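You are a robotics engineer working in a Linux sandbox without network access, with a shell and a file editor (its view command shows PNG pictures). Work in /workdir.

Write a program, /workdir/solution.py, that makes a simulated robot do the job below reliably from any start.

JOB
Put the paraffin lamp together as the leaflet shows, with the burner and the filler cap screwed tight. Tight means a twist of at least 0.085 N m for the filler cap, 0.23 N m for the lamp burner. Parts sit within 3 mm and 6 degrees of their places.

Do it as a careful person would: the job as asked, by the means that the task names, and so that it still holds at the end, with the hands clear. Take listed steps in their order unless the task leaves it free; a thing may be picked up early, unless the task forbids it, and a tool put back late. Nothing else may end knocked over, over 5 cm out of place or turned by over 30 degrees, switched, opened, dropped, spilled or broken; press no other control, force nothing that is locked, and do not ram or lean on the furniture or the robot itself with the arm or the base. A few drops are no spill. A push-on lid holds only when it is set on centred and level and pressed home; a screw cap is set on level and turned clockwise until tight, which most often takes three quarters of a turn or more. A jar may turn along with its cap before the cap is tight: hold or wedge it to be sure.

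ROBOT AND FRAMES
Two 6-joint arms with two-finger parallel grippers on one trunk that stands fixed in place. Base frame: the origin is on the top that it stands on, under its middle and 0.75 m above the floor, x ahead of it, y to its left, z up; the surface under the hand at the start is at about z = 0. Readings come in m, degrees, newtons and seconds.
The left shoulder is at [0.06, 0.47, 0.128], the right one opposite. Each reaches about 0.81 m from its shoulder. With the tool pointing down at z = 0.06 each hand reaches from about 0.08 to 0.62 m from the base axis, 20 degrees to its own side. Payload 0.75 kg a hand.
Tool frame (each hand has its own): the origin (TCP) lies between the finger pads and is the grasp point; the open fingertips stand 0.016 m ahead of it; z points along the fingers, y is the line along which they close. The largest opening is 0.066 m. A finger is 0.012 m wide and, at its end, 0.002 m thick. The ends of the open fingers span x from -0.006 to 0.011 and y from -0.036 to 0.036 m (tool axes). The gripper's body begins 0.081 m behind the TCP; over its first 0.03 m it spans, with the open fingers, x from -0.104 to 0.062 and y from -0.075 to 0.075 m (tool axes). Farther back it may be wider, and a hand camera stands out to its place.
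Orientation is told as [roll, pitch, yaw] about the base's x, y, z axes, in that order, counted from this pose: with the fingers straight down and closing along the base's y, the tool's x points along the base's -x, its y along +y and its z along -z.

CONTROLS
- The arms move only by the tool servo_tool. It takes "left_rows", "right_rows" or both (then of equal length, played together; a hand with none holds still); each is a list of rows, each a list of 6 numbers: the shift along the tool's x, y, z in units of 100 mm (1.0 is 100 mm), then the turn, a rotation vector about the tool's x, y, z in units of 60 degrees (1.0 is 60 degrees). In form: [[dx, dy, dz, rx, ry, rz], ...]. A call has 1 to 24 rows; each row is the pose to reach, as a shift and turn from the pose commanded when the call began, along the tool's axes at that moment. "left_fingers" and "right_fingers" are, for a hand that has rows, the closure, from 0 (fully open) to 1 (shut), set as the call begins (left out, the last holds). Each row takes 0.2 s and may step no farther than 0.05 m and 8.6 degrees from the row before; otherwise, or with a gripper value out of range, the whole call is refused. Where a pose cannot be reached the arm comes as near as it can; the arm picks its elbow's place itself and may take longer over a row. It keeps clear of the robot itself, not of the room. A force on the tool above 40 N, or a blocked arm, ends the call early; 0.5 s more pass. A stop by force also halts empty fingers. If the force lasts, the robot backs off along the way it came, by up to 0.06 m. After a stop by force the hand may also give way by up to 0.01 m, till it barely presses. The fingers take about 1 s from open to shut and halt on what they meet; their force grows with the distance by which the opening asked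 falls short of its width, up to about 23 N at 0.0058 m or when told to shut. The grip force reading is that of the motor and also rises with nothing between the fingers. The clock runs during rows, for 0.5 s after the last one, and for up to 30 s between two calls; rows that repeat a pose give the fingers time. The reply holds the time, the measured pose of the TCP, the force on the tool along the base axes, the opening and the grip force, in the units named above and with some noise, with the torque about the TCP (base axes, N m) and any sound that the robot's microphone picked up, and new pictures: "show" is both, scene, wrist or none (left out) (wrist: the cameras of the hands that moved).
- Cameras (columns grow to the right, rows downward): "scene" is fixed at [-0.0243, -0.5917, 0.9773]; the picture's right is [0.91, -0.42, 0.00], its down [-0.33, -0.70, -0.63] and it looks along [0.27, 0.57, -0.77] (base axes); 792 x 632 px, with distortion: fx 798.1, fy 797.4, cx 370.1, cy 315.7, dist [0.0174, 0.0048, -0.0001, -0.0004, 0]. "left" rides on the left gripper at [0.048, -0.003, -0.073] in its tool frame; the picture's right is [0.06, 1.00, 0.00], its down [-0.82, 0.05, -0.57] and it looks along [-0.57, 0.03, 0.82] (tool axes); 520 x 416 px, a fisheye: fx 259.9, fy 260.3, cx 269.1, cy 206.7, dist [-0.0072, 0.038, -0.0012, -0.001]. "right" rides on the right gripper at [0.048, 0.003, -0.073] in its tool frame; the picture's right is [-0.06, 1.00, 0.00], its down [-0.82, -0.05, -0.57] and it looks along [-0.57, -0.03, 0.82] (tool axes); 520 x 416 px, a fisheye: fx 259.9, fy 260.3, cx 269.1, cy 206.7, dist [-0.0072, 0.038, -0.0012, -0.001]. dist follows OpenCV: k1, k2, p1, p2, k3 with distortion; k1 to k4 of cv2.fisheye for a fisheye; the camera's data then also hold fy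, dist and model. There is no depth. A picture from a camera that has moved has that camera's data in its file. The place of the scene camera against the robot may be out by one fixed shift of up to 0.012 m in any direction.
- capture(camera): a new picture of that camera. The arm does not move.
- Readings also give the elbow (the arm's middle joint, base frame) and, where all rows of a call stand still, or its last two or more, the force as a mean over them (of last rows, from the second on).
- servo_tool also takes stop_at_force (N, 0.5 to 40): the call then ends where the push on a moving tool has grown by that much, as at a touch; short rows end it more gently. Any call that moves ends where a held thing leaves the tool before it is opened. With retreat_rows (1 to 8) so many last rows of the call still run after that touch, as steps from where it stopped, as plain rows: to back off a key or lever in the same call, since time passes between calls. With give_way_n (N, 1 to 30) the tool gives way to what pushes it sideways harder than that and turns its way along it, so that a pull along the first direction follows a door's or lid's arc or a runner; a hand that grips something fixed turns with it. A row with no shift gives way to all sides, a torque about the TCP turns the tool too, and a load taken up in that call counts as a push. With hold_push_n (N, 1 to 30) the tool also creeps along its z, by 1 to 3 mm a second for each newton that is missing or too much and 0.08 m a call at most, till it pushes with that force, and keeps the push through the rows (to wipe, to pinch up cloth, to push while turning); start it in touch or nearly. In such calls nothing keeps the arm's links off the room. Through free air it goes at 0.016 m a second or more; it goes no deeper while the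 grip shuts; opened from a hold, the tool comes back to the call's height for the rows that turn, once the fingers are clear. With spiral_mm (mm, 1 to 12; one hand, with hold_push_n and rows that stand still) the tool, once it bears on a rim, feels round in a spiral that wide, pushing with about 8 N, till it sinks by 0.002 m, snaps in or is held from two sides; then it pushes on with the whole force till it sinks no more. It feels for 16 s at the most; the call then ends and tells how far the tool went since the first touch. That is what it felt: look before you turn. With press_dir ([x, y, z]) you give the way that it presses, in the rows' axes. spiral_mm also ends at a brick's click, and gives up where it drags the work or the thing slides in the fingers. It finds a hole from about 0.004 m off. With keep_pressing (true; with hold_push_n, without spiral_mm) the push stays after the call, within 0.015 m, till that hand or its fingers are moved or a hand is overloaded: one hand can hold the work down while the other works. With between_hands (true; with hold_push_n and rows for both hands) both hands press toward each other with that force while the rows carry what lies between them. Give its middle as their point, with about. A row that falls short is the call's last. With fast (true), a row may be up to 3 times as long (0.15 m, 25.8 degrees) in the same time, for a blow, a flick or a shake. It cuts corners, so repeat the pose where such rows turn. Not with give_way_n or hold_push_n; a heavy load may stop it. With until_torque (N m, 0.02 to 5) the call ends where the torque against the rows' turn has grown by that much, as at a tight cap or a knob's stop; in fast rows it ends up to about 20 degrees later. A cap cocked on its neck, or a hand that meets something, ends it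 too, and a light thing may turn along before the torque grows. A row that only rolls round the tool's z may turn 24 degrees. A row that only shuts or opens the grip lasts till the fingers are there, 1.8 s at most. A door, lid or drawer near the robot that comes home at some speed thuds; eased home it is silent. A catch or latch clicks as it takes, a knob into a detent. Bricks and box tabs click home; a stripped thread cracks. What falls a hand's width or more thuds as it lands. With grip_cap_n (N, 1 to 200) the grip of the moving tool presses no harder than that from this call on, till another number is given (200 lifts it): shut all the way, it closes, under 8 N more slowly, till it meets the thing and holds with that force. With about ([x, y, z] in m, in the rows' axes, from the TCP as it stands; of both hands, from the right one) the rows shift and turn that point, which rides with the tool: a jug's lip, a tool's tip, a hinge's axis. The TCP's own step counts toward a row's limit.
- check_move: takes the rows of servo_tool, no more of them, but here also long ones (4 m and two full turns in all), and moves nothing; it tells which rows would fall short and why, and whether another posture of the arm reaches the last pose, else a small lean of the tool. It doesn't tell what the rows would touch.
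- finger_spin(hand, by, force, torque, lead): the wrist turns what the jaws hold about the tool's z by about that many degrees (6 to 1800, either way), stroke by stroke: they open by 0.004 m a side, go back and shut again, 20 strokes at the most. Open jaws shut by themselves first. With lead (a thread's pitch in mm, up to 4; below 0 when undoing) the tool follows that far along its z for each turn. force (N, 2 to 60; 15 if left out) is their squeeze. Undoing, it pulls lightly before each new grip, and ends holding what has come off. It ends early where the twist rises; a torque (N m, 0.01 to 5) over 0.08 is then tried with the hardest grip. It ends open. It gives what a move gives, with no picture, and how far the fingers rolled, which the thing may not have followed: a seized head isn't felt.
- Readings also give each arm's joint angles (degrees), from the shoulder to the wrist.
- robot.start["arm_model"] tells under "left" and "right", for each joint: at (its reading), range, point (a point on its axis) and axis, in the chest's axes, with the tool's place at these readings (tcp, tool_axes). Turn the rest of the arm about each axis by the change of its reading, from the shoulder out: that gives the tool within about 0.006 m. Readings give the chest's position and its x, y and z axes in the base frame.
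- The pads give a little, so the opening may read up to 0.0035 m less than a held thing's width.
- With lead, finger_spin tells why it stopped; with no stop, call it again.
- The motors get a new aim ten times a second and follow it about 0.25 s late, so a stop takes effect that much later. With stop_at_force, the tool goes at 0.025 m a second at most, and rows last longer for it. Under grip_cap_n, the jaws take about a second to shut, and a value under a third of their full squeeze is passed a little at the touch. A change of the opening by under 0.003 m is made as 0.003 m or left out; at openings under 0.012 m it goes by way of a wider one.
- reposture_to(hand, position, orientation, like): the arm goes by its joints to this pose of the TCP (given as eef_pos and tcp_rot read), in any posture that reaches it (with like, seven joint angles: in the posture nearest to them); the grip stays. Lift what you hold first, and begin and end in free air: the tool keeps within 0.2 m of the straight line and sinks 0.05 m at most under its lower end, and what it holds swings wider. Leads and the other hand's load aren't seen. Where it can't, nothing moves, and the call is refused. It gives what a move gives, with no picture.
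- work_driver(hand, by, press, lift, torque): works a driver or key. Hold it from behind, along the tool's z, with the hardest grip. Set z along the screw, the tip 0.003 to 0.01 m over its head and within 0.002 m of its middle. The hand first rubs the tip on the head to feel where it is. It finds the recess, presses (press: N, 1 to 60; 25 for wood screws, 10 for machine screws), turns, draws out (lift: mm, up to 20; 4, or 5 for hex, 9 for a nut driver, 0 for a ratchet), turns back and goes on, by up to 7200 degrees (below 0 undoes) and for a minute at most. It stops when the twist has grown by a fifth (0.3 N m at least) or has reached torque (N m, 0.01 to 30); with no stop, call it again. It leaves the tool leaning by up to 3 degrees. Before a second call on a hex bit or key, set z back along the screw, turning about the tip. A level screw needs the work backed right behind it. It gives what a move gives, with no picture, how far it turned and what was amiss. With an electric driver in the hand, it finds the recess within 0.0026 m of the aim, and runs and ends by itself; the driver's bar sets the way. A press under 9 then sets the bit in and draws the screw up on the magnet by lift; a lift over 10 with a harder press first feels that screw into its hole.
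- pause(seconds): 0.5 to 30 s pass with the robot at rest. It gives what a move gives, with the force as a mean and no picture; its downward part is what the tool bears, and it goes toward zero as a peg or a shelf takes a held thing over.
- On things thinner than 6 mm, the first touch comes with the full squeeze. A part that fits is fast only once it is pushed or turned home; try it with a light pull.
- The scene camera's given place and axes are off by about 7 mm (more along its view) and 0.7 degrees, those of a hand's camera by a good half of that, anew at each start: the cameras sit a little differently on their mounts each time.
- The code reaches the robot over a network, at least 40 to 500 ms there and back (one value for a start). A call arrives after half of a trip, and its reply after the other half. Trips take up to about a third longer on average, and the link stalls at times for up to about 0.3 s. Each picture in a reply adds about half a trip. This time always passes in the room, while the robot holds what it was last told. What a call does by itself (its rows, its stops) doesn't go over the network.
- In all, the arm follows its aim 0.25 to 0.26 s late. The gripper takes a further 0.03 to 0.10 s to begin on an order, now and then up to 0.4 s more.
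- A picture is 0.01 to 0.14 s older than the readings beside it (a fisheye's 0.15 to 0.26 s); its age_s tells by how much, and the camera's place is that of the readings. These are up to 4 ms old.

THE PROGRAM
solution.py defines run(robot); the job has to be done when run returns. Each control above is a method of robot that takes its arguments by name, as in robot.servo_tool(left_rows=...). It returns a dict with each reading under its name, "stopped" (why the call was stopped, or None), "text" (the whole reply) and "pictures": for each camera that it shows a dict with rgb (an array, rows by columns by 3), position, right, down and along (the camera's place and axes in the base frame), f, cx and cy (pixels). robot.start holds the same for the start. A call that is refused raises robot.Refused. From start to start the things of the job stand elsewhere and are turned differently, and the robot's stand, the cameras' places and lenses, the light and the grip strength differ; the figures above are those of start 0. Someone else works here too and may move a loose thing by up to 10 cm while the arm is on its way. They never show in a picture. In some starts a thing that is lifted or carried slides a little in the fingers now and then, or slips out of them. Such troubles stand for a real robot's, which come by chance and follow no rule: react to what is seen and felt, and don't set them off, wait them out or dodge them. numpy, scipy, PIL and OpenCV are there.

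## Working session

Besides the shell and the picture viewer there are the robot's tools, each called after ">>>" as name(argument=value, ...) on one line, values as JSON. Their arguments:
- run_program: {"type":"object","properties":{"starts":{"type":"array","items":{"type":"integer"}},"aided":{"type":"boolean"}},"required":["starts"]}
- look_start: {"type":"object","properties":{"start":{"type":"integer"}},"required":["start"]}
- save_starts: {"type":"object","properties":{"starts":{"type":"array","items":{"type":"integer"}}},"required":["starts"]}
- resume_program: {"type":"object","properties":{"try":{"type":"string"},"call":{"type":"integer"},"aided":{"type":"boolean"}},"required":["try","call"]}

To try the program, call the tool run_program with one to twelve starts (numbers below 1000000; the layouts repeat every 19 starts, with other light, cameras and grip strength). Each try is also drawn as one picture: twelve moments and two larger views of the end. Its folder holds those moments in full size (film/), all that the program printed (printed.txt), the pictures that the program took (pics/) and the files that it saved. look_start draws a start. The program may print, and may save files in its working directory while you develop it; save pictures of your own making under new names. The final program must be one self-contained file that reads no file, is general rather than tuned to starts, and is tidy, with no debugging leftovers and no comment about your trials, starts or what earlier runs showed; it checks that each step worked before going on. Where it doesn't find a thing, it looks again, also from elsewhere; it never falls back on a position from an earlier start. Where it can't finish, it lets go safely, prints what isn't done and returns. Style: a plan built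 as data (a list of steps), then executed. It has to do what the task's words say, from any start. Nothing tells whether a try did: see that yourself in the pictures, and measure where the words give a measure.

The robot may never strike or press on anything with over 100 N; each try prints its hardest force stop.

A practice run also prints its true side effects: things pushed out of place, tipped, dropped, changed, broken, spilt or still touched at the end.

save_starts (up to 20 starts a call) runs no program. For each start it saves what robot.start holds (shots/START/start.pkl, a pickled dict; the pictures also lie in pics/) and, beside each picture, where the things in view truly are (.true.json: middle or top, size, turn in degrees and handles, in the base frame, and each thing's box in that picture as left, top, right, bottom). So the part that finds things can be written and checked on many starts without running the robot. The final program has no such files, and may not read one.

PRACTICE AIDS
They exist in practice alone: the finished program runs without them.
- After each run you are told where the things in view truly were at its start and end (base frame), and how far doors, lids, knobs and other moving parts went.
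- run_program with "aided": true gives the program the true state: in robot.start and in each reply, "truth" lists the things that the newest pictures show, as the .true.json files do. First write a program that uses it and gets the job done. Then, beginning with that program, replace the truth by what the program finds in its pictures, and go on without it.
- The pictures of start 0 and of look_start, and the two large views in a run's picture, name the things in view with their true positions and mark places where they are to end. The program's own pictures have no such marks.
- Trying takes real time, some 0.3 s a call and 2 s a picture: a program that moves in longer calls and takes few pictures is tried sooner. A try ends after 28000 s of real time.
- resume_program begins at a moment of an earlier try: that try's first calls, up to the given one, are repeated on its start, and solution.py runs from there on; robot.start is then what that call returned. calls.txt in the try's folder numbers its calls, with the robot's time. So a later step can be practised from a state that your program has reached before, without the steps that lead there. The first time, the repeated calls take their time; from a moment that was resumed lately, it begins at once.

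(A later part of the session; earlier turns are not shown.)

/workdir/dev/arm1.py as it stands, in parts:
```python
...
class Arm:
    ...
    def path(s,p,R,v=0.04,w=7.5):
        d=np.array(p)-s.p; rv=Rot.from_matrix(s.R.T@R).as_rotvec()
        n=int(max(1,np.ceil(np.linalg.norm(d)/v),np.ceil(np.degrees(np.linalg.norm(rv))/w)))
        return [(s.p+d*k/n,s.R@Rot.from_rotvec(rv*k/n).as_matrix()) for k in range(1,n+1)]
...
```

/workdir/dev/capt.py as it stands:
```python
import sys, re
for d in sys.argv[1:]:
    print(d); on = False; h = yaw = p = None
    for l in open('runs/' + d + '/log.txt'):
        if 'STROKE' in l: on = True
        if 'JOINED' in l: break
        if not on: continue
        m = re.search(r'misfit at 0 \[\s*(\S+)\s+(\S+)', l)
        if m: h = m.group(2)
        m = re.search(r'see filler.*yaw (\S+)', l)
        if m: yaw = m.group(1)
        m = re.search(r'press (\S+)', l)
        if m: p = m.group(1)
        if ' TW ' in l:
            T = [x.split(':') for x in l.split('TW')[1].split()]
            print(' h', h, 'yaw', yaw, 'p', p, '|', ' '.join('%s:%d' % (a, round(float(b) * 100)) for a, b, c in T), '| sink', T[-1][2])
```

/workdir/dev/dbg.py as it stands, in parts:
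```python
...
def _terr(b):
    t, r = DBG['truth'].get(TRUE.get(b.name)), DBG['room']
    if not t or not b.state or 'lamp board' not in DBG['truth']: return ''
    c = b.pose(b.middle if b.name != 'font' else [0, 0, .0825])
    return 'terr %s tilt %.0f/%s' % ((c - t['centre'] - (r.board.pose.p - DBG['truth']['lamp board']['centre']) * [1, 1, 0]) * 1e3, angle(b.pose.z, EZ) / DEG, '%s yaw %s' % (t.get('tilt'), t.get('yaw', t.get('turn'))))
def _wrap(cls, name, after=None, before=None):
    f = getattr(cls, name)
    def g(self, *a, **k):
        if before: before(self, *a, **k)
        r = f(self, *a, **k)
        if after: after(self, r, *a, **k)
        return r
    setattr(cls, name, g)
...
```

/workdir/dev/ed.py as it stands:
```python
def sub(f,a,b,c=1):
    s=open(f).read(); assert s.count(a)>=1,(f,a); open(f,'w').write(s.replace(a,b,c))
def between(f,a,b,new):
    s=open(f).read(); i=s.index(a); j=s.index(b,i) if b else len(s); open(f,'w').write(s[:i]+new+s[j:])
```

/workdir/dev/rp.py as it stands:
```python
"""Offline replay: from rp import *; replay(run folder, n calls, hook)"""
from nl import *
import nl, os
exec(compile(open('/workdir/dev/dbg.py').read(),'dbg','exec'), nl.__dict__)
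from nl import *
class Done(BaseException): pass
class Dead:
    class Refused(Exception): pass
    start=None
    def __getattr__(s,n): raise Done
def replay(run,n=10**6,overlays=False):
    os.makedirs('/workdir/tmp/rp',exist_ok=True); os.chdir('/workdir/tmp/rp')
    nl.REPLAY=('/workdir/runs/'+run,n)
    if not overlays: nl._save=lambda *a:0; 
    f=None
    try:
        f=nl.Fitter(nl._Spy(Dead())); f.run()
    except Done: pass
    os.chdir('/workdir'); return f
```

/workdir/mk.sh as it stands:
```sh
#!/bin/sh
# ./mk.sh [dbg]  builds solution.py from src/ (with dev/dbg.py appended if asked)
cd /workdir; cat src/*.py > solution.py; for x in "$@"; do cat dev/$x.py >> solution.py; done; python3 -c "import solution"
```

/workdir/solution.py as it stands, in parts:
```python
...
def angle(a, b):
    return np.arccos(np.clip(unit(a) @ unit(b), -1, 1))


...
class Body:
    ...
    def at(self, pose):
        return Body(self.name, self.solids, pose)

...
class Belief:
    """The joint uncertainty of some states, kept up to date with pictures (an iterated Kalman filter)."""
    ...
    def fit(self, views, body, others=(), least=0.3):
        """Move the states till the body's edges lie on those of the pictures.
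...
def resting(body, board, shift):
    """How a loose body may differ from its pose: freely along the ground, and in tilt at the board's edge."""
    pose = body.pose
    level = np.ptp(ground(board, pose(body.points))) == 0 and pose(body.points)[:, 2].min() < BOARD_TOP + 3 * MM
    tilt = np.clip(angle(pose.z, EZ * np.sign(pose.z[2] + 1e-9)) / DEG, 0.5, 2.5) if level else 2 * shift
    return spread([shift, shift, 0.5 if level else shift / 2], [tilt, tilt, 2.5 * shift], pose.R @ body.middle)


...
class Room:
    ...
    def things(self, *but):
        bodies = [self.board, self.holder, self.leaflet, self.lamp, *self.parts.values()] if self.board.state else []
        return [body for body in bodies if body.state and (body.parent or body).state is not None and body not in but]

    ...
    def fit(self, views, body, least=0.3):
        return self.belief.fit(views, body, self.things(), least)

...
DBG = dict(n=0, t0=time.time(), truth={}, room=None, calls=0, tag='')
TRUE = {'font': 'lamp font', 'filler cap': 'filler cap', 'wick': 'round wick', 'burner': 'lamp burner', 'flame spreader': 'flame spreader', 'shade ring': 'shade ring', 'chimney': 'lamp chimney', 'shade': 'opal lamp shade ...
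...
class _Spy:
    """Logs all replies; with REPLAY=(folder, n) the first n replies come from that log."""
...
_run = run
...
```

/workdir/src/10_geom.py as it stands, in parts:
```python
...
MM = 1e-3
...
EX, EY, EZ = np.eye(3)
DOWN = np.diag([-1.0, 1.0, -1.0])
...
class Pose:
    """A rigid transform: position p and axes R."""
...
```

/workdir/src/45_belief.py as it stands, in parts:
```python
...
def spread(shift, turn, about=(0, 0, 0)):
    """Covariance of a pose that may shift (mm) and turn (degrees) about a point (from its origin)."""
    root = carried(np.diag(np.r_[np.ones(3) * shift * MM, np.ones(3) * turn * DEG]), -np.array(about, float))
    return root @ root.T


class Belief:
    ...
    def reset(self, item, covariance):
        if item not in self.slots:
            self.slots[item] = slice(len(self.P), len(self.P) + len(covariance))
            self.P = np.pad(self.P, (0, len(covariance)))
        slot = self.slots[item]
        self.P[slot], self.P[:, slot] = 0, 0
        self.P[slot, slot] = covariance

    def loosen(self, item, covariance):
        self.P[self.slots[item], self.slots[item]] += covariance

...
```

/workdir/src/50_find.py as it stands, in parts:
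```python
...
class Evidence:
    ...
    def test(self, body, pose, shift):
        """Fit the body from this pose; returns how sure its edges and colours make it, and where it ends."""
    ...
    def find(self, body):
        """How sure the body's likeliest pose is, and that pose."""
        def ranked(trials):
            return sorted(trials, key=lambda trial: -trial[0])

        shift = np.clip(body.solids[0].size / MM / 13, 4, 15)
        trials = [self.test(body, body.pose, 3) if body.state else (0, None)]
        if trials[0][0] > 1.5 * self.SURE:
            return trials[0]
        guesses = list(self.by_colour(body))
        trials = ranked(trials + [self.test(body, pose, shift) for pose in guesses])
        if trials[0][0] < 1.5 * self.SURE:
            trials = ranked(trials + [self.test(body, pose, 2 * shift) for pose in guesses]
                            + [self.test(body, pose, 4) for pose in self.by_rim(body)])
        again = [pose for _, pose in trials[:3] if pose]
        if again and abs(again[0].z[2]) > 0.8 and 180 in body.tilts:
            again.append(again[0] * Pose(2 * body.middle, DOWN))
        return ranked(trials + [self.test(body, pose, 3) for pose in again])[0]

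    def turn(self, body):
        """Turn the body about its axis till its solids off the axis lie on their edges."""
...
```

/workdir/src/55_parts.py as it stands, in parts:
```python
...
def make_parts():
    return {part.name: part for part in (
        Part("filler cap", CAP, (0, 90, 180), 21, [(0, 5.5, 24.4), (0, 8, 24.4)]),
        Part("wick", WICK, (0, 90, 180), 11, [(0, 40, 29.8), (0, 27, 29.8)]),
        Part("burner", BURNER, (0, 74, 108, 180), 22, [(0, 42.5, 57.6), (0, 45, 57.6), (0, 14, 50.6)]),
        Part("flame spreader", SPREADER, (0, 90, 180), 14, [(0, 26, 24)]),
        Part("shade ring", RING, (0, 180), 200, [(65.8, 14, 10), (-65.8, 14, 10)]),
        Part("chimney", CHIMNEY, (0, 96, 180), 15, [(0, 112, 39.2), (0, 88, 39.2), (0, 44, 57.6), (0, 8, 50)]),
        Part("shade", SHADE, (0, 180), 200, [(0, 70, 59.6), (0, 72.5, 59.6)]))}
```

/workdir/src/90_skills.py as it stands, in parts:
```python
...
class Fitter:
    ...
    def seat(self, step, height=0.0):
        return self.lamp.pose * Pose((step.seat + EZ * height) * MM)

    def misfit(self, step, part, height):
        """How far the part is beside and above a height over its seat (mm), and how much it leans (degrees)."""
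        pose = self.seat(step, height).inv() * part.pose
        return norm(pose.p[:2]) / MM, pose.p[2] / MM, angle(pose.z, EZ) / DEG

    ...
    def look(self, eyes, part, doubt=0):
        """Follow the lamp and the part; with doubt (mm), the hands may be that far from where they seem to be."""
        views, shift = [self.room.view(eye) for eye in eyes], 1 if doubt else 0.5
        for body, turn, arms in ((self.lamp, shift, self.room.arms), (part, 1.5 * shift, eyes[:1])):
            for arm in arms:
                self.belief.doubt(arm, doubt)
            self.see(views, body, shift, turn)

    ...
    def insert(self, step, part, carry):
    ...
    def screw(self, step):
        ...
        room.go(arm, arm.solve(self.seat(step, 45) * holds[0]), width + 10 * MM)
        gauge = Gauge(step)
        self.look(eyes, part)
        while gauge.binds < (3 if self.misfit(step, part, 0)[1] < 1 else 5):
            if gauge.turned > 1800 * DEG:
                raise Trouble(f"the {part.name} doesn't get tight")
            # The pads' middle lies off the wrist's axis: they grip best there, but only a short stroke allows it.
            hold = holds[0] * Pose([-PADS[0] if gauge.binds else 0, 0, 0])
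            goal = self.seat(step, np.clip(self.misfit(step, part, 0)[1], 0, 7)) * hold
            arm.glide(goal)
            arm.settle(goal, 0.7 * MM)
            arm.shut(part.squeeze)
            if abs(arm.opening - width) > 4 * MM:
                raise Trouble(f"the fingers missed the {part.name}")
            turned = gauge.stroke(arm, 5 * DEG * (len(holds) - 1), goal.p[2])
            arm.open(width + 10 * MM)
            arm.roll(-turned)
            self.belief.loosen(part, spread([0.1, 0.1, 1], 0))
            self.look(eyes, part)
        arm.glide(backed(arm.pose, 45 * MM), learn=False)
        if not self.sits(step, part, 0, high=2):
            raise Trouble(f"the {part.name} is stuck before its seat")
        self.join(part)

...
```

View /workdir/tmp/a.png

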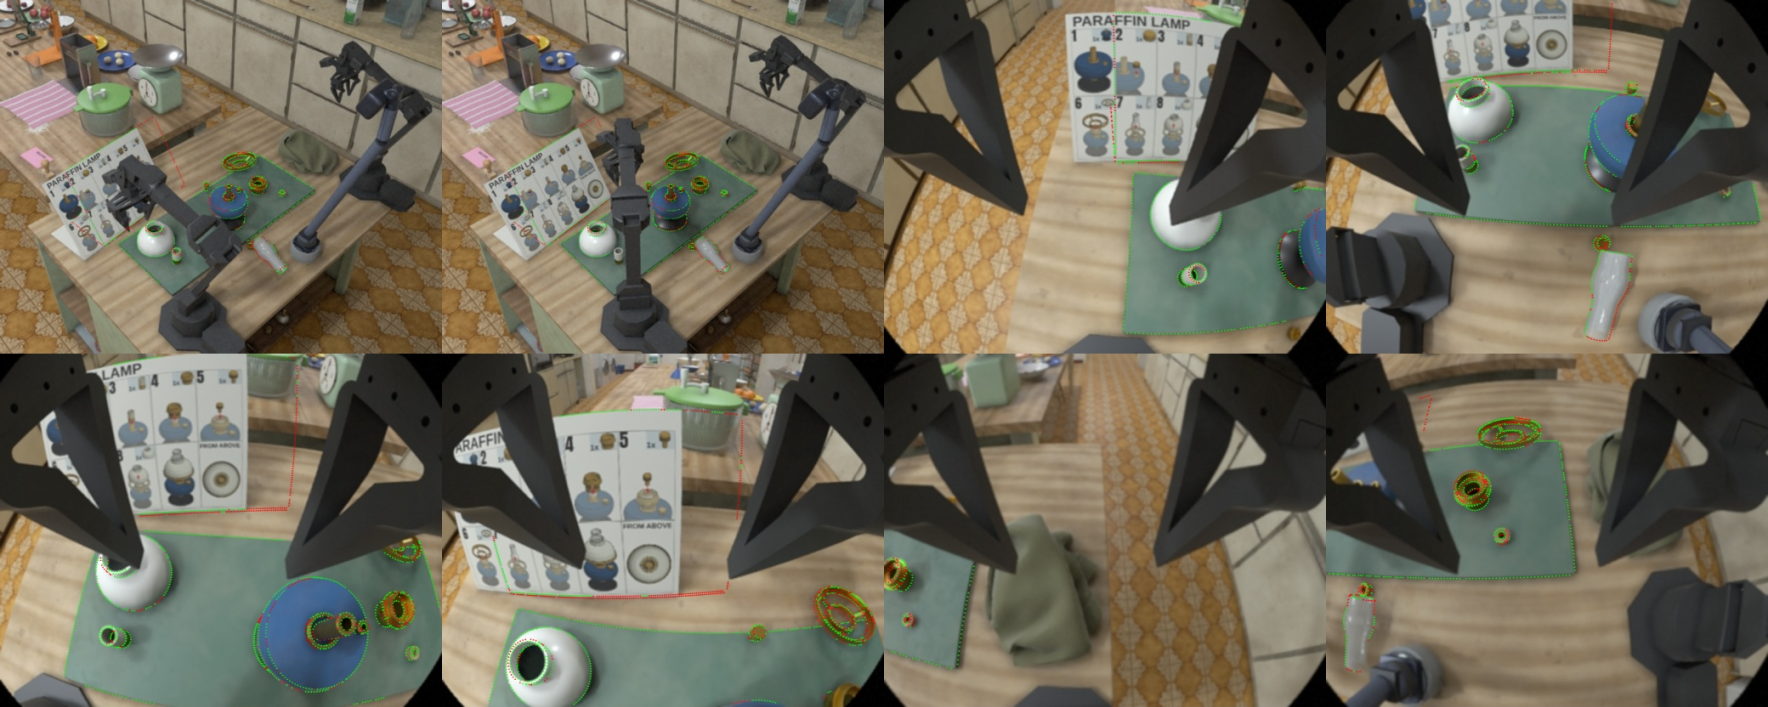

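```bash
cd /workdir && python3 - <<'EOF'
import sys; sys.path.insert(0, 'dev')
from ed import *
sub('src/50_find.py', '''            again.append(again[0] * Pose(2 * body.middle, DOWN))
''', '''            again.append(again[0] * Pose(2 * body.middle, DOWN))
        if again and not body.round:
            trials += [self.test(body, again[0] * Pose(EY * way), shift) for way in (-0.09, -0.045, 0.045, 0.09)]
''')
sub('src/55_parts.py', 'CAP, (0, 90, 180), 21,', 'CAP, (0, 90, 180), 40,')
p = 'src/90_skills.py'
sub(p, '''            goal = self.seat(step, np.clip(self.misfit(step, part, 0)[1], 0, 7)) * hold
''', '''            goal = self.lamp.pose * Pose(np.r_[part.state.p[:2], max(part.state.p[2], step.seat[2] * MM)]) * hold
''')
sub(p, '''            self.belief.loosen(part, spread([0.1, 0.1, 1], 0))
            self.look(eyes, part)
''', '''            part.state = Pose(part.state(part.middle) - part.middle)
            self.belief.reset(part, spread([0.3, 0.3, 1], 0.1))
            self.look(eyes, part)
''')
EOF
./mk.sh dbg; cat dev/nl.py | head -12; cat > dev/t41.py <<'EOF'
import sys; sys.path.insert(0, '/workdir/dev')
from rp import *
def stop(s, r): print(sys.argv[1], nl._terr(s.leaflet)); raise Done
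nl.say = lambda *a: None
nl._wrap(nl.Room, 'locate', stop)
replay(sys.argv[1], 45)
EOF
export OMP_NUM_THREADS=1; for r in 032_start17 032_start8; do python3 dev/t41.py $r | tail -1 & done; wait; for r in 032_start15 031_start18; do python3 dev/t41.py $r | tail -1 & done; wait
```

```text
import glob,json,pickle,time,sys
for f in sorted(glob.glob('/workdir/src/*.py')): exec(compile(open(f).read(),f,'exec'))
from mont import mont
def draw(im,uv,col=(255,0,0),sc=1,r=1):
    for a in np.reshape(uv,(-1,2)):
        if np.isfinite(a).all() and abs(a).max()<3000: cv2.circle(im,(int(((a[0]+.5)*sc-.5)*16),int(((a[1]+.5)*sc-.5)*16)),int(r*16),col,-1,cv2.LINE_AA,4)
np.set_printoptions(precision=2,suppress=True,linewidth=200)
def start(s): return pickle.load(open(f'/workdir/shots/{s}/start.pkl','rb'))
def survey_log(s): return pickle.load(open(glob.glob(f'/workdir/runs/01[78]_start{s}')[0]+'/log.pkl','rb'))
def overlay(v,bodies,sc=1,screens=False,g=.75):
    im=cv2.resize(np.uint8(255*(np.clip(v.rgb[...,::-1]-12,0,255)/255)**g),None,fx=sc,fy=sc,interpolation=cv2.INTER_CUBIC)
    for b in bodies:
032_start8 terr [-4.1  6.1  0.3] tilt 1/0 yaw -80.0
032_start17 terr [0.  1.3 0.6] tilt 1/0 yaw -83.0
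031_start18 terr [-2.9  5.5  0.3] tilt 1/0 yaw -100.0
032_start15 terr [-3.5  4.2 -0.2] tilt 2/0 yaw -83.0
```

>>> run_program(starts=[13,11,23,26], aided=true)

```text
start 13: the program ran to its end; ended at 1464 s after 805 calls; force stops 0; side effects: none; picture: runs/033_start13/film.png
truly, at the start (base frame, m): round wick middle [0.12, -0.043, 0.015], turned 92.0 degrees; flame spreader middle [0.183, -0.184, 0.03], turned 103.0 degrees; shade ring middle [0.465, -0.098, 0.026], turned -90.0 degrees; lamp chimney middle [0.43, 0.042, 0.079], turned 46.0 degrees; opal lamp shade middle [0.33, 0.376, 0.052], turned 154.0 degrees; filler cap middle [0.192, 0.37, 0.019], turned 130.0 degrees; lamp burner middle [0.17, 0.177, 0.037], turned -143.0 degrees; khaki shorts middle [0.341, -0.474, 0.034], its own corners (two of the hem, then the upper outer ends) [[0.351, -0.428, 0.001], [0.222, -0.437, 0.001], [0.223, -0.541, 0.006], [0.371, -0.567, 0.002]], the middle of its top edge [0.265, -0.494, 0.001], 18% lying open; paraffin lamp leaflet middle [0.61, 0.329, 0.133], turned -86.0 degrees; lamp font middle [0.29, 0.04, 0.095], turned -90.0 degrees; lamp board middle [0.32, 0.04, 0.012], turned -90.0 degrees
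truly, at the end (base frame, m): shade ring middle [0.289, 0.041, 0.168], turned -110.0 degrees; lamp chimney middle [0.289, 0.041, 0.221], turned 75.0 degrees; opal lamp shade middle [0.289, 0.04, 0.213], turned 101.0 degrees; filler cap middle [0.289, -0.01, 0.128], turned -108.0 degrees; lamp burner middle [0.288, 0.042, 0.145], turned -113.0 degrees; khaki shorts middle [0.341, -0.474, 0.034], its own corners (two of the hem, then the upper outer ends) [[0.351, -0.428, 0.001], [0.222, -0.437, 0.001], [0.223, -0.541, 0.006], [0.371, -0.567, 0.002]], the middle of its top edge [0.265, -0.494, 0.001], 18% lying open; paraffin lamp leaflet middle [0.61, 0.329, 0.133], turned -86.0 degrees
burner: the burner isn't where it should be
The lamp is put together.

[816 c805 1464s] END mem 592 cpu 100

start 11: the program ran to its end; ended at 1397 s after 699 calls; force stops 0; side effects: none; picture: runs/033_start11/film.png
truly, at the start (base frame, m): round wick middle [0.227, 0.393, 0.039], turned -29.0 degrees; flame spreader middle [0.286, -0.272, 0.03], turned 39.0 degrees; shade ring middle [0.412, -0.267, 0.026], turned 77.0 degrees; lamp chimney middle [0.388, 0.225, 0.079], turned -165.0 degrees; opal lamp shade middle [0.261, 0.267, 0.052], turned -77.0 degrees; filler cap middle [0.186, 0.136, 0.019], turned 24.0 degrees; lamp burner middle [0.177, -0.132, 0.037], turned -111.0 degrees; lamp font middle [0.29, 0.04, 0.095], turned -90.0 degrees; lamp board middle [0.32, 0.04, 0.012], turned -90.0 degrees; paraffin lamp leaflet middle [0.591, 0.298, 0.133], turned -90.0 degrees
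truly, at the end (base frame, m): shade ring middle [0.305, 0.057, 0.168], turned 111.0 degrees; lamp chimney middle [0.304, 0.058, 0.221], turned 164.0 degrees; opal lamp shade middle [0.305, 0.056, 0.213], turned -104.0 degrees; filler cap middle [0.318, 0.008, 0.128], turned 40.0 degrees; lamp burner middle [0.304, 0.058, 0.145], turned -69.0 degrees; khaki shorts middle [0.341, -0.473, 0.034], its own corners (two of the hem, then the upper outer ends) [[0.351, -0.428, 0.001], [0.222, -0.437, 0.001], [0.223, -0.541, 0.006], [0.371, -0.567, 0.002]], the middle of its top edge [0.265, -0.494, 0.001], 18% lying open; paraffin lamp leaflet middle [0.591, 0.298, 0.133], turned -90.0 degrees
burner: the font isn't where it should be
The lamp is put together.

[755 c699 1397s] END mem 589 cpu 92

start 23: the program ran to its end; ended at 927 s after 499 calls; force stops 0; side effects: none; picture: runs/033_start23/film.png
truly, at the start (base frame, m): round wick middle [0.452, -0.006, 0.039], turned -179.0 degrees; flame spreader middle [0.149, -0.049, 0.018], turned -169.0 degrees; shade ring middle [0.43, -0.202, 0.026], turned -40.0 degrees; lamp chimney middle [0.209, 0.37, 0.079], turned 45.0 degrees; opal lamp shade middle [0.347, 0.33, 0.052], turned 103.0 degrees; filler cap middle [0.128, 0.233, 0.007], turned -43.0 degrees; lamp burner middle [0.259, -0.11, 0.037], turned -90.0 degrees; lamp font middle [0.29, 0.04, 0.095], turned -90.0 degrees; lamp board middle [0.32, 0.04, 0.012], turned -90.0 degrees; paraffin lamp leaflet middle [0.622, 0.276, 0.133], turned -81.0 degrees
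truly, at the end (base frame, m): round wick middle [0.452, -0.006, 0.039], turned -179.0 degrees; flame spreader middle [0.149, -0.049, 0.018], turned -169.0 degrees; shade ring middle [0.43, -0.202, 0.026], turned -40.0 degrees; lamp chimney middle [0.209, 0.37, 0.079], turned 45.0 degrees; opal lamp shade middle [0.347, 0.33, 0.052], turned 103.0 degrees; filler cap middle [0.197, 0.159, 0.019], turned 106.0 degrees; lamp burner middle [0.259, -0.11, 0.037], turned -90.0 degrees; khaki shorts middle [0.341, -0.474, 0.034], its own corners (two of the hem, then the upper outer ends) [[0.351, -0.428, 0.001], [0.222, -0.437, 0.001], [0.223, -0.541, 0.006], [0.371, -0.567, 0.002]], the middle of its top edge [0.265, -0.494, 0.001], 18% lying open
filler cap: the filler cap has moved
filler cap: the filler cap doesn't go in
filler cap: the filler cap doesn't go in
Not done: put on the filler cap
Not done: screw tight the filler cap
Not done: put on the wick
Not done: put on the burner
Not done: screw tight the burner
Not done: put on the flame spreader
Not done: put on the shade ring
Not done: put on the chimney
Not done: put on the shade

[569 c499 927s] END mem 599 cpu 97

start 26: the program ran to its end; ended at 1385 s after 700 calls; force stops 0; side effects: none; picture: runs/033_start26/film.png
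truly, at the start (base frame, m): round wick middle [0.346, 0.184, 0.039], turned 115.0 degrees; flame spreader middle [0.073, 0.092, 0.012], turned 89.0 degrees; shade ring middle [0.447, -0.14, 0.026], turned 158.0 degrees; lamp chimney middle [0.432, 0.172, 0.079], turned -111.0 degrees; opal lamp shade middle [0.383, 0.401, 0.052], turned 72.0 degrees; filler cap middle [0.179, 0.018, 0.019], turned -163.0 degrees; lamp burner middle [0.196, -0.255, 0.037], turned -162.0 degrees; lamp font middle [0.29, 0.04, 0.095], turned -90.0 degrees; lamp board middle [0.32, 0.04, 0.012], turned -90.0 degrees; paraffin lamp leaflet middle [0.592, 0.279, 0.133], turned -91.0 degrees
truly, at the end (base frame, m): shade ring middle [0.29, 0.041, 0.168], turned -153.0 degrees; lamp chimney middle [0.289, 0.041, 0.221], turned -138.0 degrees; opal lamp shade middle [0.29, 0.039, 0.213], turned -6.0 degrees; filler cap middle [0.289, -0.011, 0.128], turned -150.0 degrees; lamp burner middle [0.289, 0.042, 0.145], turned -147.0 degrees; khaki shorts middle [0.341, -0.473, 0.034], its own corners (two of the hem, then the upper outer ends) [[0.351, -0.428, 0.001], [0.222, -0.437, 0.001], [0.223, -0.541, 0.006], [0.371, -0.567, 0.002]], the middle of its top edge [0.265, -0.494, 0.001], 18% lying open
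wick: the wick has moved
The lamp is put together.

[765 c700 1385s] END mem 589 cpu 109
```

```bash
cd /workdir && grep -n -E "CARRY|LOCATED|LET GO|^[a-z]|STROKE|STOPPED|TEXT|JOINED|WATCH|font \[|cap \[" runs/033_start23/log.txt | sed 's/array//g; s/  */ /g' | cut -c1-190; n=$(grep -n WATCH runs/033_start23/log.txt | head -1 | cut -d: -f1); sed -n "$((n-3)),$((n+22))p" runs/033_start23/log.txt | grep -v settled | sed 's/terr//; s/^\[[0-9]* /[/; s/  */ /g; s/\[ /[/g; s/array//g' | cut -c1-150
```

```text
1:[0 c0 0s] LET GO
2:[93 c28 87s] LOCATED board [323.8 40.8 -0. ] [7.4 9.1 8.6 7.3 7.3 8.9 8.2 8.4 7.8] mem 591
4: font [293.1 40.4 95.1] terr [-0.7 -0.4 0.1] tilt 0/0 yaw -90.0
5: filler cap [131.6 234.1 6.5] terr [-0.3 0.3 -0.5] tilt 180/180 yaw -43.0
13:[112 c29 87s] CARRY filler cap right grip z 6 beta 146 cost 2.9+2.1 to rest [ 135.1 -144.9 12.4] [0.7 0.7 0. ] q [ 82. 59.6 38.5 10.1 49.2 165.2] [ 102. 8.6 151.5 -108. 47.6 159.1]
16:filler cap: the filler cap has moved
17:[126 c37 160s] LET GO
19:[167 c64 246s] LOCATED board [323.6 39.2 0. ] [8.5 8.6 7.8 8.6 9.2 9. 8.6 8.4 9.1 9.1 9. 8.8] mem 591
21: font [293.2 38.9 95.2] terr [-0.5 -0.3 0.2] tilt 0/0 yaw -90.0
22: filler cap [147.8 301.6 7.4] terr [0.2 1.4 0.4] tilt 0/180 yaw -41.0
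30:[171 c65 246s] CARRY filler cap left grip z 8 beta -11 cost 0.7+0.2 to seat q [ 74.2 -11.9 148.4 -11. 49.9 -49.3] [ 60.4 29. 64.6 9.9 78.1 143.7]
39:[199 c83 317s] WATCH (([-161.8, -109.5, 44.8]), ([ 84.6, -4.2, 118.5, -44.4, 45.3, 77.5])) own [ -6.7 -27.4 110.6]
133:filler cap: the filler cap doesn't go in
134:[325 c242 496s] LET GO
141:[385 c289 617s] LOCATED board [324. 39.7 0. ] [8.2 7.7 7.2 9.7 9.3 8.6 8.9 8.9 8.5 8.5 8.7 9.1 9. 9. ] mem 599
143: font [293.7 39.2 95.5] terr [-0.3 -0.5 0.5] tilt 0/0 yaw -90.0
144: filler cap [341.4 181.2 20.1] terr [0.4 0.5 1.1] tilt 0/180 yaw 120.0
152:[389 c290 617s] CARRY filler cap left grip z 8 beta 11 cost 0.4+0.1 to seat q [ 44. 11.9 114.8 5.2 42.7 -6.3] [62.2 28.3 65.5 5.4 75.7 -9.4]
161:[411 c306 676s] WATCH (([-208.7, -83.6, 50.9]), ([ 93.9, 1.4, 110.5, -45.1, 61.1, 92.7])) own [-14.8 61.6 93.9]
259:filler cap: the filler cap doesn't go in
260:[537 c476 863s] LET GO
[c75 286s] route left 6
[c80 301s] see font #0 sup 0.60 moved [-0.9 0.3 -0. ] 0.5 [-2.1 -1.1 0.2] tilt 0/0 yaw -90.0
[c80 301s] route right 3
[c83 317s] WATCH (([-161.8, -109.5, 44.8]), ([84.6, -4.2, 118.5, -44.4, 45.3, 77.5])) own [-6.7 -27.4 110.6]
[c85 317s] see font #0 sup 0.60 moved [0.1 0.2 0. ] 0.0 [-1.9 -0.9 0.2] tilt 0/0 yaw -90.0
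[c85 317s] see filler cap #7 sup 0.50 moved [0.1 -0.5 -0. ] 0.3 [-2.3 -1.7 1.5] tilt 1/180 yaw -171.0
[c88 319s] see font #0 sup 0.59 moved [-0.1 0.1 -0. ] 0.0 [-2. -0.9 0.2] tilt 0/0 yaw -90.0
[c88 319s] see filler cap #8 sup 0.50 moved [-0.1 0. 0.1] 0.3 [-2.2 -1.8 1.2] tilt 1/179 yaw -171.0
[c88 319s] misfit at 26 [0.9 -1.4 0.8] [-0.3 0.8]
[c99 332s] see font #0 sup 0.59 moved [0.1 0.1 0. ] 0.0 [-1.9 -0.8 0.2] tilt 0/0 yaw -90.0
[c99 332s] see filler cap #9 sup 0.50 moved [0. 0. -0.1] 0.3 [-2.6 -1.5 1.6] tilt 0/179 yaw -171.0
[c99 332s] misfit at 15 [1.6 1. 0.3] [1.6 0.2]
[c108 343s] see font #0 sup 0.57 moved [0. 0.1 0. ] 0.0 [-1.8 -0.7 0.2] tilt 0/0 yaw -90.0
[c108 343s] see filler cap #10 sup 0.42 moved [-0. 0.1 0.5] 0.7 [-2.4 -1.3 1.6] tilt 0/180 yaw -173.0
[c108 343s] misfit at 0 [2.6 12. 0.3] [2.5 0.2]
[c119 356s] see font #0 sup 0.57 moved [-0. 0.1 0. ] 0.0 [-1.9 -0.6 0.3] tilt 0/0 yaw -90.0
[c119 356s] see filler cap #11 sup 0.44 moved [-0. 0.1 0.4] 0.6 [-2. -0.9 1.7] tilt 1/180 yaw -173.0
[c119 356s] misfit at 0 [1.3 12. 0.8] [1.2 -0.2]
[c119 356s] misfit at 5 [1.3 7. 0.8] [1.2 -0.2]
[c122 358s] see font #0 sup 0.59 moved [0. 0. 0.] 0.0 [-1.9 -0.6 0.3] tilt 0/0 yaw -90.0
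[c122 358s] see filler cap #12 sup 0.45 moved [-0.5 -0.3 -0.2] 0.8 [-2.6 -1.5 1.6] tilt 1/179 yaw -173.0
[c125 361s] see font #0 sup 0.60 moved [-0. -0.1 -0. ] 0.0 [-1.9 -0.7 0.3] tilt 0/0 yaw -90.0
[c125 361s] see filler cap #13 sup 0.46 moved [0.1 0.1 -0.1] 0.7 [-1.8 -1. 1.7] tilt 1/179 yaw -173.0
```

```bash
cd /workdir && python3 dev/capt.py 033_start13 033_start11 033_start26 | cut -c1-120 | awk '/^0/{print;next} {if ($2+0<1.0) print}'; grep -B16 -A3 "font isn't where" runs/033_start11/log.txt | grep -v settled | sed 's/terr//; s/^\[[0-9]* /[/; s/  */ /g; s/\[ /[/g; s/array//g' | cut -c1-220
```

```text
033_start13
 h 0.6 yaw -91.0 p 5 | 20:17 | sink -1.0
 h 0.5 yaw -108.0 p 5 | 3:8 7:29 | sink -1.0
 h 0.5 yaw -108.0 p 5 | 3:15 7:16 | sink -1.3
033_start11
 h 0.7 yaw 35.0 p 5 | 3:15 | sink -0.1
 h 0.7 yaw 32.0 p 5 | 3:15 7:20 | sink -0.3
033_start26
 h 0.8 yaw -43.0 p 5 | 20:5 20:0 20:0 20:2 10:11 | sink -0.5
 h 0.5 yaw -133.0 p 5 | 20:14 7:17 | sink -0.9
 h 0.5 yaw -148.0 p 5 | 3:20 | sink -0.3
 h 0.4 yaw -150.0 p 5 | 3:24 | sink -0.2
[c349 678s] TW 20:0.04:-2.2 20:0.06:-2.3 20:0.08:-2.3 20:0.04:-2.4 20:0.07:-2.6 20:0.08:-2.8 20:0.08:-3.2 20:0.06:-3.4 20:0.06:-3.6 20:0.06:-3.6 20:0.06:-3.5 20:0.08:-3.4 10:0.10:-3.4
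[c353 682s] see font #0 sup 0.53 moved [-0.1 0.1 0. ] 0.0 [-0.1 1.5 0.1] tilt 0/0 yaw -91.0
[c353 682s] see burner #43 sup 0.53 moved [0.2 0.6 -1.1] 0.8 [-1.3 1.7 0.5] tilt 1/0 yaw 23.0
[c353 682s] misfit at 0 [0.9 2.6 0.8] [-0.9 -0.3]
[c357 689s] shut left 56.800000000000004 19.0
[c357 689s] press 13
[c372 710s] TW 20:0.07:-3.0 20:0.06:-3.0 20:0.07:-2.9 20:0.07:-3.0 20:0.08:-3.1 20:0.04:-3.2 20:0.09:-3.4 20:0.08:-3.9 20:0.07:-4.2 20:0.09:-3.8 20:0.06:-3.8 20:0.03:-3.7 10:0.07:-3.9
[c376 715s] see font #0 sup 0.52 moved [-0.1 0.4 0. ] 0.0 [-0.2 0.9 0.1] tilt 0/0 yaw -91.0
[c376 715s] see burner #44 sup 0.53 moved [0.2 0.2 -1.3] 0.6 [-1.4 1.1 1.1] tilt 1/0 yaw 132.0
[c376 715s] misfit at 0 [0.8 1.2 0.6] [-0.7 -0.3]
[c378 719s] shut left 56.800000000000004 19.1
[c378 719s] press 13
[c391 738s] TW 20:0.07:-0.8 20:0.08:-1.1 20:0.09:-1.8 20:0.03:-2.0 20:0.12:-2.3 20:0.08:-2.7 20:0.07:-2.9 20:0.06:-3.4 20:0.12:-3.8 20:0.21:-4.0 20:0.47:-4.1
[c395 743s] see font #45 sup 0.16 moved [0. 0. 0.] 0.0 [-8.2 -13.1 -4.9] tilt 0/6 yaw -75.0
burner: the font isn't where it should be
[c395 743s] LET GO
[c426 834s] LOCATED board [320.2 40.6 0.1] [8.7 8.5 7.9 8.6 9.6 9.6 8.8 9. 8.5 8.5 9.4 9. 9.1 9.4 9.2 8.9 9. 9.1] mem 589
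 leaflet [588.1 304.4 133.2] [-3.1 5.8 0.2] tilt 1/0 yaw -90.0
```

```bash
cd /workdir && cat dev/calls.py; python3 dev/calls.py 033_start11 386 400 | cut -c1-200; grep -A30 "font isn't where" runs/033_start11/log.txt | grep "font \[\|TW\|press\|JOINED" | cut -c1-200
```

```text
"""python3 dev/calls.py RUN from to [side]: readings of some calls"""
import sys,pickle,numpy as np
np.set_printoptions(precision=1,suppress=True,linewidth=200)
f=open('/workdir/runs/%s/replies.pkl'%sys.argv[1],'rb'); pickle.load(f)
for i in range(1,int(sys.argv[3])+1):
    n,k,r=pickle.load(f)
    if i>=int(sys.argv[2]) and n!='capture':
        s=sys.argv[4] if len(sys.argv)>4 else k.get('hand') or ('left' if 'left_rows' in k else 'right')
        if isinstance(r,str): print(i,n,r); continue
        print(i,n[:5],s[0],len(k.get(s+'_rows',[])),k.get(s+'_fingers') is not None and round(k[s+'_fingers'],2) or '','p',np.array(r[s+'_eef_pos'])*1e3,'F',np.array(r[s+'_ft_force']),'M',r[s+'_moment'],'op %.1f'%(r[s+'_opening']*1e3),r[s+'_gripper_force'])
386 servo l 4  p [287.   36.6 170.2] F [ 1.7 -3.2 16.4] M [0.02, 0.02, 0.07] op 56.8 19.8
387 servo l 4  p [287.   36.4 169.7] F [-3.5  6.1 11.3] M [-0.23, -0.23, 0.06] op 56.8 19.2
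388 servo l 4  p [287.   36.4 169.3] F [ 2.9 -5.4 18.4] M [0.2, 0.12, 0.12] op 56.8 19.5
389 servo l 4  p [286.9  36.5 169.1] F [-0.7  0.2 16. ] M [0.07, -0.06, 0.21] op 56.8 19.1
390 servo l 4  p [286.9  36.5 169. ] F [ 0.4 -3.  17.1] M [-0.17, -0.41, 0.47] op 56.8 19.2
391 servo l 3  p [286.8  36.4 169.2] F [-1.8  2.6  0.9] M [-0.38, -0.6, 0.06] op 56.8 19.7
392 servo l 3  p [286.5  36.1 169.3] F [ 4.3 -7.6  5.2] M [0.22, 0.14, -0.02] op 65.9 0.1
393 servo l 19  p [289.6  35.4 171.2] F [ 4.3 -6.6  0.3] M [-0.01, -0.1, -0.22] op 65.9 0.1
396 repos l 0  p [291.6  35.7 170. ] F [ 2.  -0.7  2.7] M [0.14, 0.12, -0.19] op 65.9 0.0
397 repos r 0  p [ 229.4 -125.6  177.4] F [-0.3  0.   3. ] M [0.17, -0.1, -0.08] op 65.9 0.0
398 servo l 3  p [292.2  35.7 169.6] F [ 2.8 -1.   2.2] M [0.08, 0.06, -0.17] op 65.9 0.3
399 servo l 18  p [291.4  34.7 217.6] F [-7.8 15.  -7.6] M [-0.19, -0.13, 0.0] op 65.9 0.2
400 servo r 7  p [ 228.3 -124.6  215. ] F [ 0.9  1.2 -5.8] M [0.17, -0.07, -0.11] op 65.9 0.0
     font [305.9  54.7  95.5] terr [-0.3  0.1  0.5] tilt 0/0 yaw -69.0
[496 c440 880s]   press 12
[498 c443 884s]   TW 20:0.75:-2.5
[503 c450 892s]   press 13
[506 c453 896s]   TW 3:0.40:-1.0
```

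View /workdir/runs/033_start11/ov/045_font.jpg

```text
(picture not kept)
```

```bash
cd /workdir && sed -n '30,36p;152,158p' runs/033_start23/log.txt | cut -c1-140; python3 - <<'EOF'
import cv2, glob, numpy as np
F = sorted(glob.glob('runs/033_start23/ov/*cap*'))
ims = []
for n in ('004', '005', '006'):
    f = glob.glob('runs/033_start23/ov/%s*' % n)[0]; i = cv2.imread(f); ims.append(i[130:530, 190:590])
cv2.imwrite('tmp/a.png', np.hstack(ims))
EOF
```

```text
[171 c65 246s] CARRY filler cap left grip z 8 beta -11 cost 0.7+0.2 to seat q [ 74.2 -11.9 148.4 -11.   49.9 -49.3] [ 60.4  29.   64.6   9.9
[175 c68 268s]   see filler cap #4 sup 0.62 moved [ 0.1 -0.2  0.8] 0.0 terr [0.3 1.1 1.2] tilt 0/180 yaw -41.0
[178 c71 276s]   see filler cap #5 sup 0.52 moved [0.5 0.1 0.3] 0.6 terr [0.9 1.3 1.5] tilt 1/180 yaw -41.0
[179 c72 280s]   settled [-0.8  0.2 -0.2] 0.3
[180 c73 282s]   shut left 23.8 24.7
[182 c75 286s]   see filler cap #6 sup 0.54 moved [-0.8 -0.9 -2.6] 1.0 terr [ 0.5  1.  -1.5] tilt 1/180 yaw -40.0
[183 c75 286s]   route left 6
[389 c290 617s] CARRY filler cap left grip z 8 beta 11 cost 0.4+0.1 to seat q [ 44.   11.9 114.8   5.2  42.7  -6.3] [62.2 28.3 65.5  5.4 75.
[392 c293 636s]   see filler cap #37 sup 0.59 moved [-0.4 -0.6 -0.1] 0.4 terr [-0.1 -0.2  1. ] tilt 1/180 yaw 120.0
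[394 c295 642s]   see filler cap #38 sup 0.53 moved [-0.2 -0.1 -0.9] 0.3 terr [-0.3 -0.3  0.1] tilt 1/180 yaw 120.0
[395 c296 645s]   settled [ 0.2 -0.4 -0.7] 0.3
[396 c297 647s]   shut left 23.8 24.5
[398 c299 651s]   see filler cap #39 sup 0.54 moved [ 1.  -1.2 -2.1] 2.9 terr [ 0.2 -2.5 -1.5] tilt 2/180 yaw 120.0
[398 c299 651s]   route left 4
```

View /workdir/tmp/a.png

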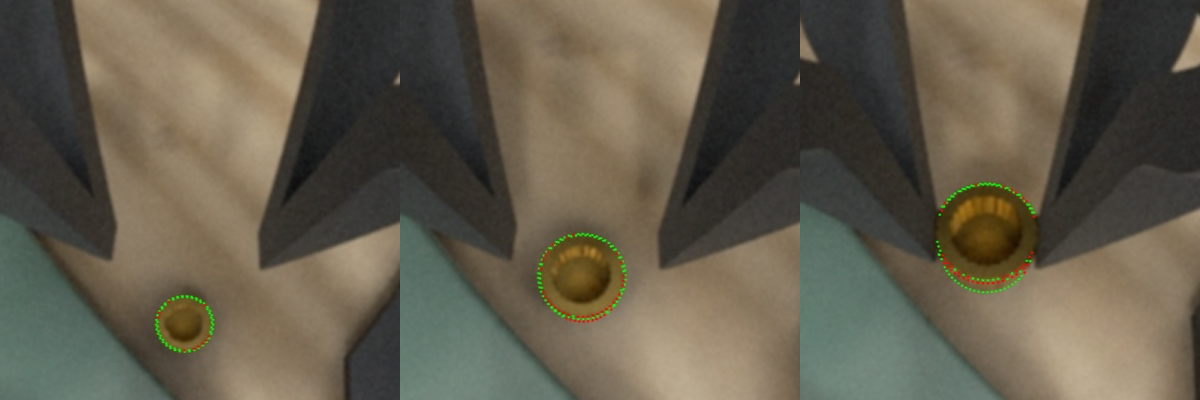

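```bash
cd /workdir && cp solution.py old/sol_033.py && cat > dev/t42.py <<'EOF'
"""end-over-end scores on survey logs and pick views; argv: module run ncalls"""
import sys, os, importlib.util, numpy as np
sp = importlib.util.spec_from_file_location('S', '/workdir/old/sol_033.py'); S = importlib.util.module_from_spec(sp); sp.loader.exec_module(S)
os.makedirs('/workdir/tmp/rp' + sys.argv[1], exist_ok=True); os.chdir('/workdir/tmp/rp' + sys.argv[1])
S.REPLAY = ('/workdir/runs/' + sys.argv[1], int(sys.argv[2])); S.say = lambda *a: None; S._save = lambda *a: 0; S._over = lambda *a: np.zeros((9, 9, 3), np.uint8)
def scores(views, body, room):
    out = []
    for pose in (body.pose, body.pose * S.Pose(2 * body.middle, S.DOWN)):
        t, b = body.at(pose), S.Belief(); b.reset(t, S.resting(t, room.board, 1.5))
        s = b.fit(views, t, room.things(body), 0) or 0
        out.append((s - .2) * getattr(b, 'length', 0))
    T = S.DBG['truth'].get(S.TRUE[body.name], {}).get('tilt')
    wrong = T is not None and abs(T - S.angle(body.pose.z, S.EZ) / S.DEG) > 90
    return '%s%s%s %.2f' % (body.name[:4], '^' if T is None or T < 45 else 'v' if T > 135 else '-', ' WRONG' * int(wrong), out[1] / out[0])
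V = []
S._wrap(S.Evidence, 'assign', lambda s, r, w: V.__setitem__(slice(None), list(s.tints)))
S._wrap(S.Room, 'locate', lambda s, r: print(sys.argv[1], 'survey', *[scores(V, p, s) for p in s.parts.values() if p.state and not p.parent], sep=' | ', file=sys.stderr, flush=True))
S._wrap(S.Fitter, 'see', lambda s, r, views, b, *a: b.name == 'filler cap' and not b.parent and print('    pick', scores(views, b, s.room), file=sys.stderr, flush=True))
class R:
    start = None
    class Refused(Exception): pass
try: S._run(S._Spy(R()))
except (SystemExit, AttributeError) as e: pass
EOF
export OMP_NUM_THREADS=1; (for a in "033_start23 300" "033_start13 36" "033_start11 36" "032_start12 36" "031_start9 36" ; do python3 dev/t42.py $a; done >/dev/null 2> tmp/a1.txt &) ; for a in "032_start17 125" "033_start26 36" "032_start15 36" "032_start8 36" "031_start18 100" "031_start17 100"; do python3 dev/t42.py $a; done >/dev/null 2> tmp/a2.txt; sleep 15; cat tmp/a1.txt tmp/a2.txt
```

```text
033_start23 | survey | fillv 0.77 | wick^ 0.57 | burn^ 0.23 | flam^ -0.08 | shad^ 0.23 | chim^ 0.05 | shad^ -0.40
    pick fillv 1.00
033_start23 | survey | fillv WRONG 0.81 | wick^ 0.51 | burn^ 0.19 | flam^ -0.07 | shad^ 0.21 | chim^ -0.16 | shad^ -0.36
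    pick fillv WRONG 1.04
    pick fillv WRONG 1.05
    pick fillv WRONG 1.26
033_start23 | survey | fillv WRONG 0.94 | wick^ 0.55 | burn^ 0.26 | flam^ -0.10 | shad^ 0.22 | chim^ -0.05 | shad^ -0.37
    pick fillv WRONG 0.91
    pick fillv WRONG 0.80
033_start13 | survey | fill^ 0.66 | wick- 0.67 | burn^ 0.13 | flam^ 0.07 | shad^ 0.21 | chim^ -0.18 | shad^ -0.50
    pick fill^ 0.44
    pick fill^ 0.55
033_start11 | survey | fill^ 0.62 | wick^ 0.53 | burn^ 0.24 | flam^ -0.03 | shad^ 0.23 | chim^ -0.23 | shad^ -0.43
    pick fill^ 0.46
    pick fill^ 0.47
032_start12 | survey | fill^ 0.56 | wick- 0.64 | burn^ 0.34 | flam^ 0.18 | shad^ 0.26 | chim^ 0.11 | shad^ -0.36
    pick fill^ 0.06
    pick fill^ 0.56
031_start9 | survey | fill^ 0.57 | wick^ 0.73 | burn^ 0.31 | flam^ 0.08 | shad^ 0.25 | chim^ -0.12 | shad^ -0.37
    pick fill^ 0.56
    pick fill^ 0.60
032_start17 | survey | fillv 0.95 | wick^ 0.42 | burn^ 0.15 | flam^ -0.13 | shad^ 0.06 | chim- 0.20 | shad^ -0.36
    pick fillv 0.72
    pick fillv 1.10
    pick fillv 0.80
    pick fillv 0.82
    pick fillv 0.54
    pick fill- 0.93
    pick fill- 0.92
    pick fill- 0.65
033_start26 | survey | fill^ 0.58 | wick^ 0.56 | burn^ 0.30 | flam- 0.13 | shad^ 0.25 | chim^ -0.24 | shad^ -0.50
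    pick fill^ 0.75
    pick fill^ 0.81
032_start15 | survey | fill^ 0.61 | wick^ 0.52 | burn^ 0.23 | flam^ -0.02 | shad^ 0.26 | chim^ -0.15 | shad^ -0.47
    pick fill^ 0.26
    pick fill^ 0.43
032_start8 | survey | fill^ 0.62 | wick^ 0.41 | burn^ 0.13 | flam^ -0.12 | shad^ 0.20 | chim^ -0.18 | shad^ -0.42
    pick fill^ 0.42
    pick fill^ 0.42
031_start18 | survey | fill^ 0.61 | wick^ 0.56 | burn^ 0.18 | flam^ 0.02 | shad^ 0.26 | chim^ -0.20 | shad^ -0.44
    pick fill^ 0.23
    pick fill^ 0.23
031_start17 | survey | fillv 0.86 | wick^ 0.44 | burn^ 0.16 | flam^ -0.11 | shad^ 0.09 | chim- 0.32 | shad^ -0.39
    pick fillv 0.72
    pick fillv 1.00
    pick fillv 0.86
    pick fillv 0.69
    pick fillv 1.02
```

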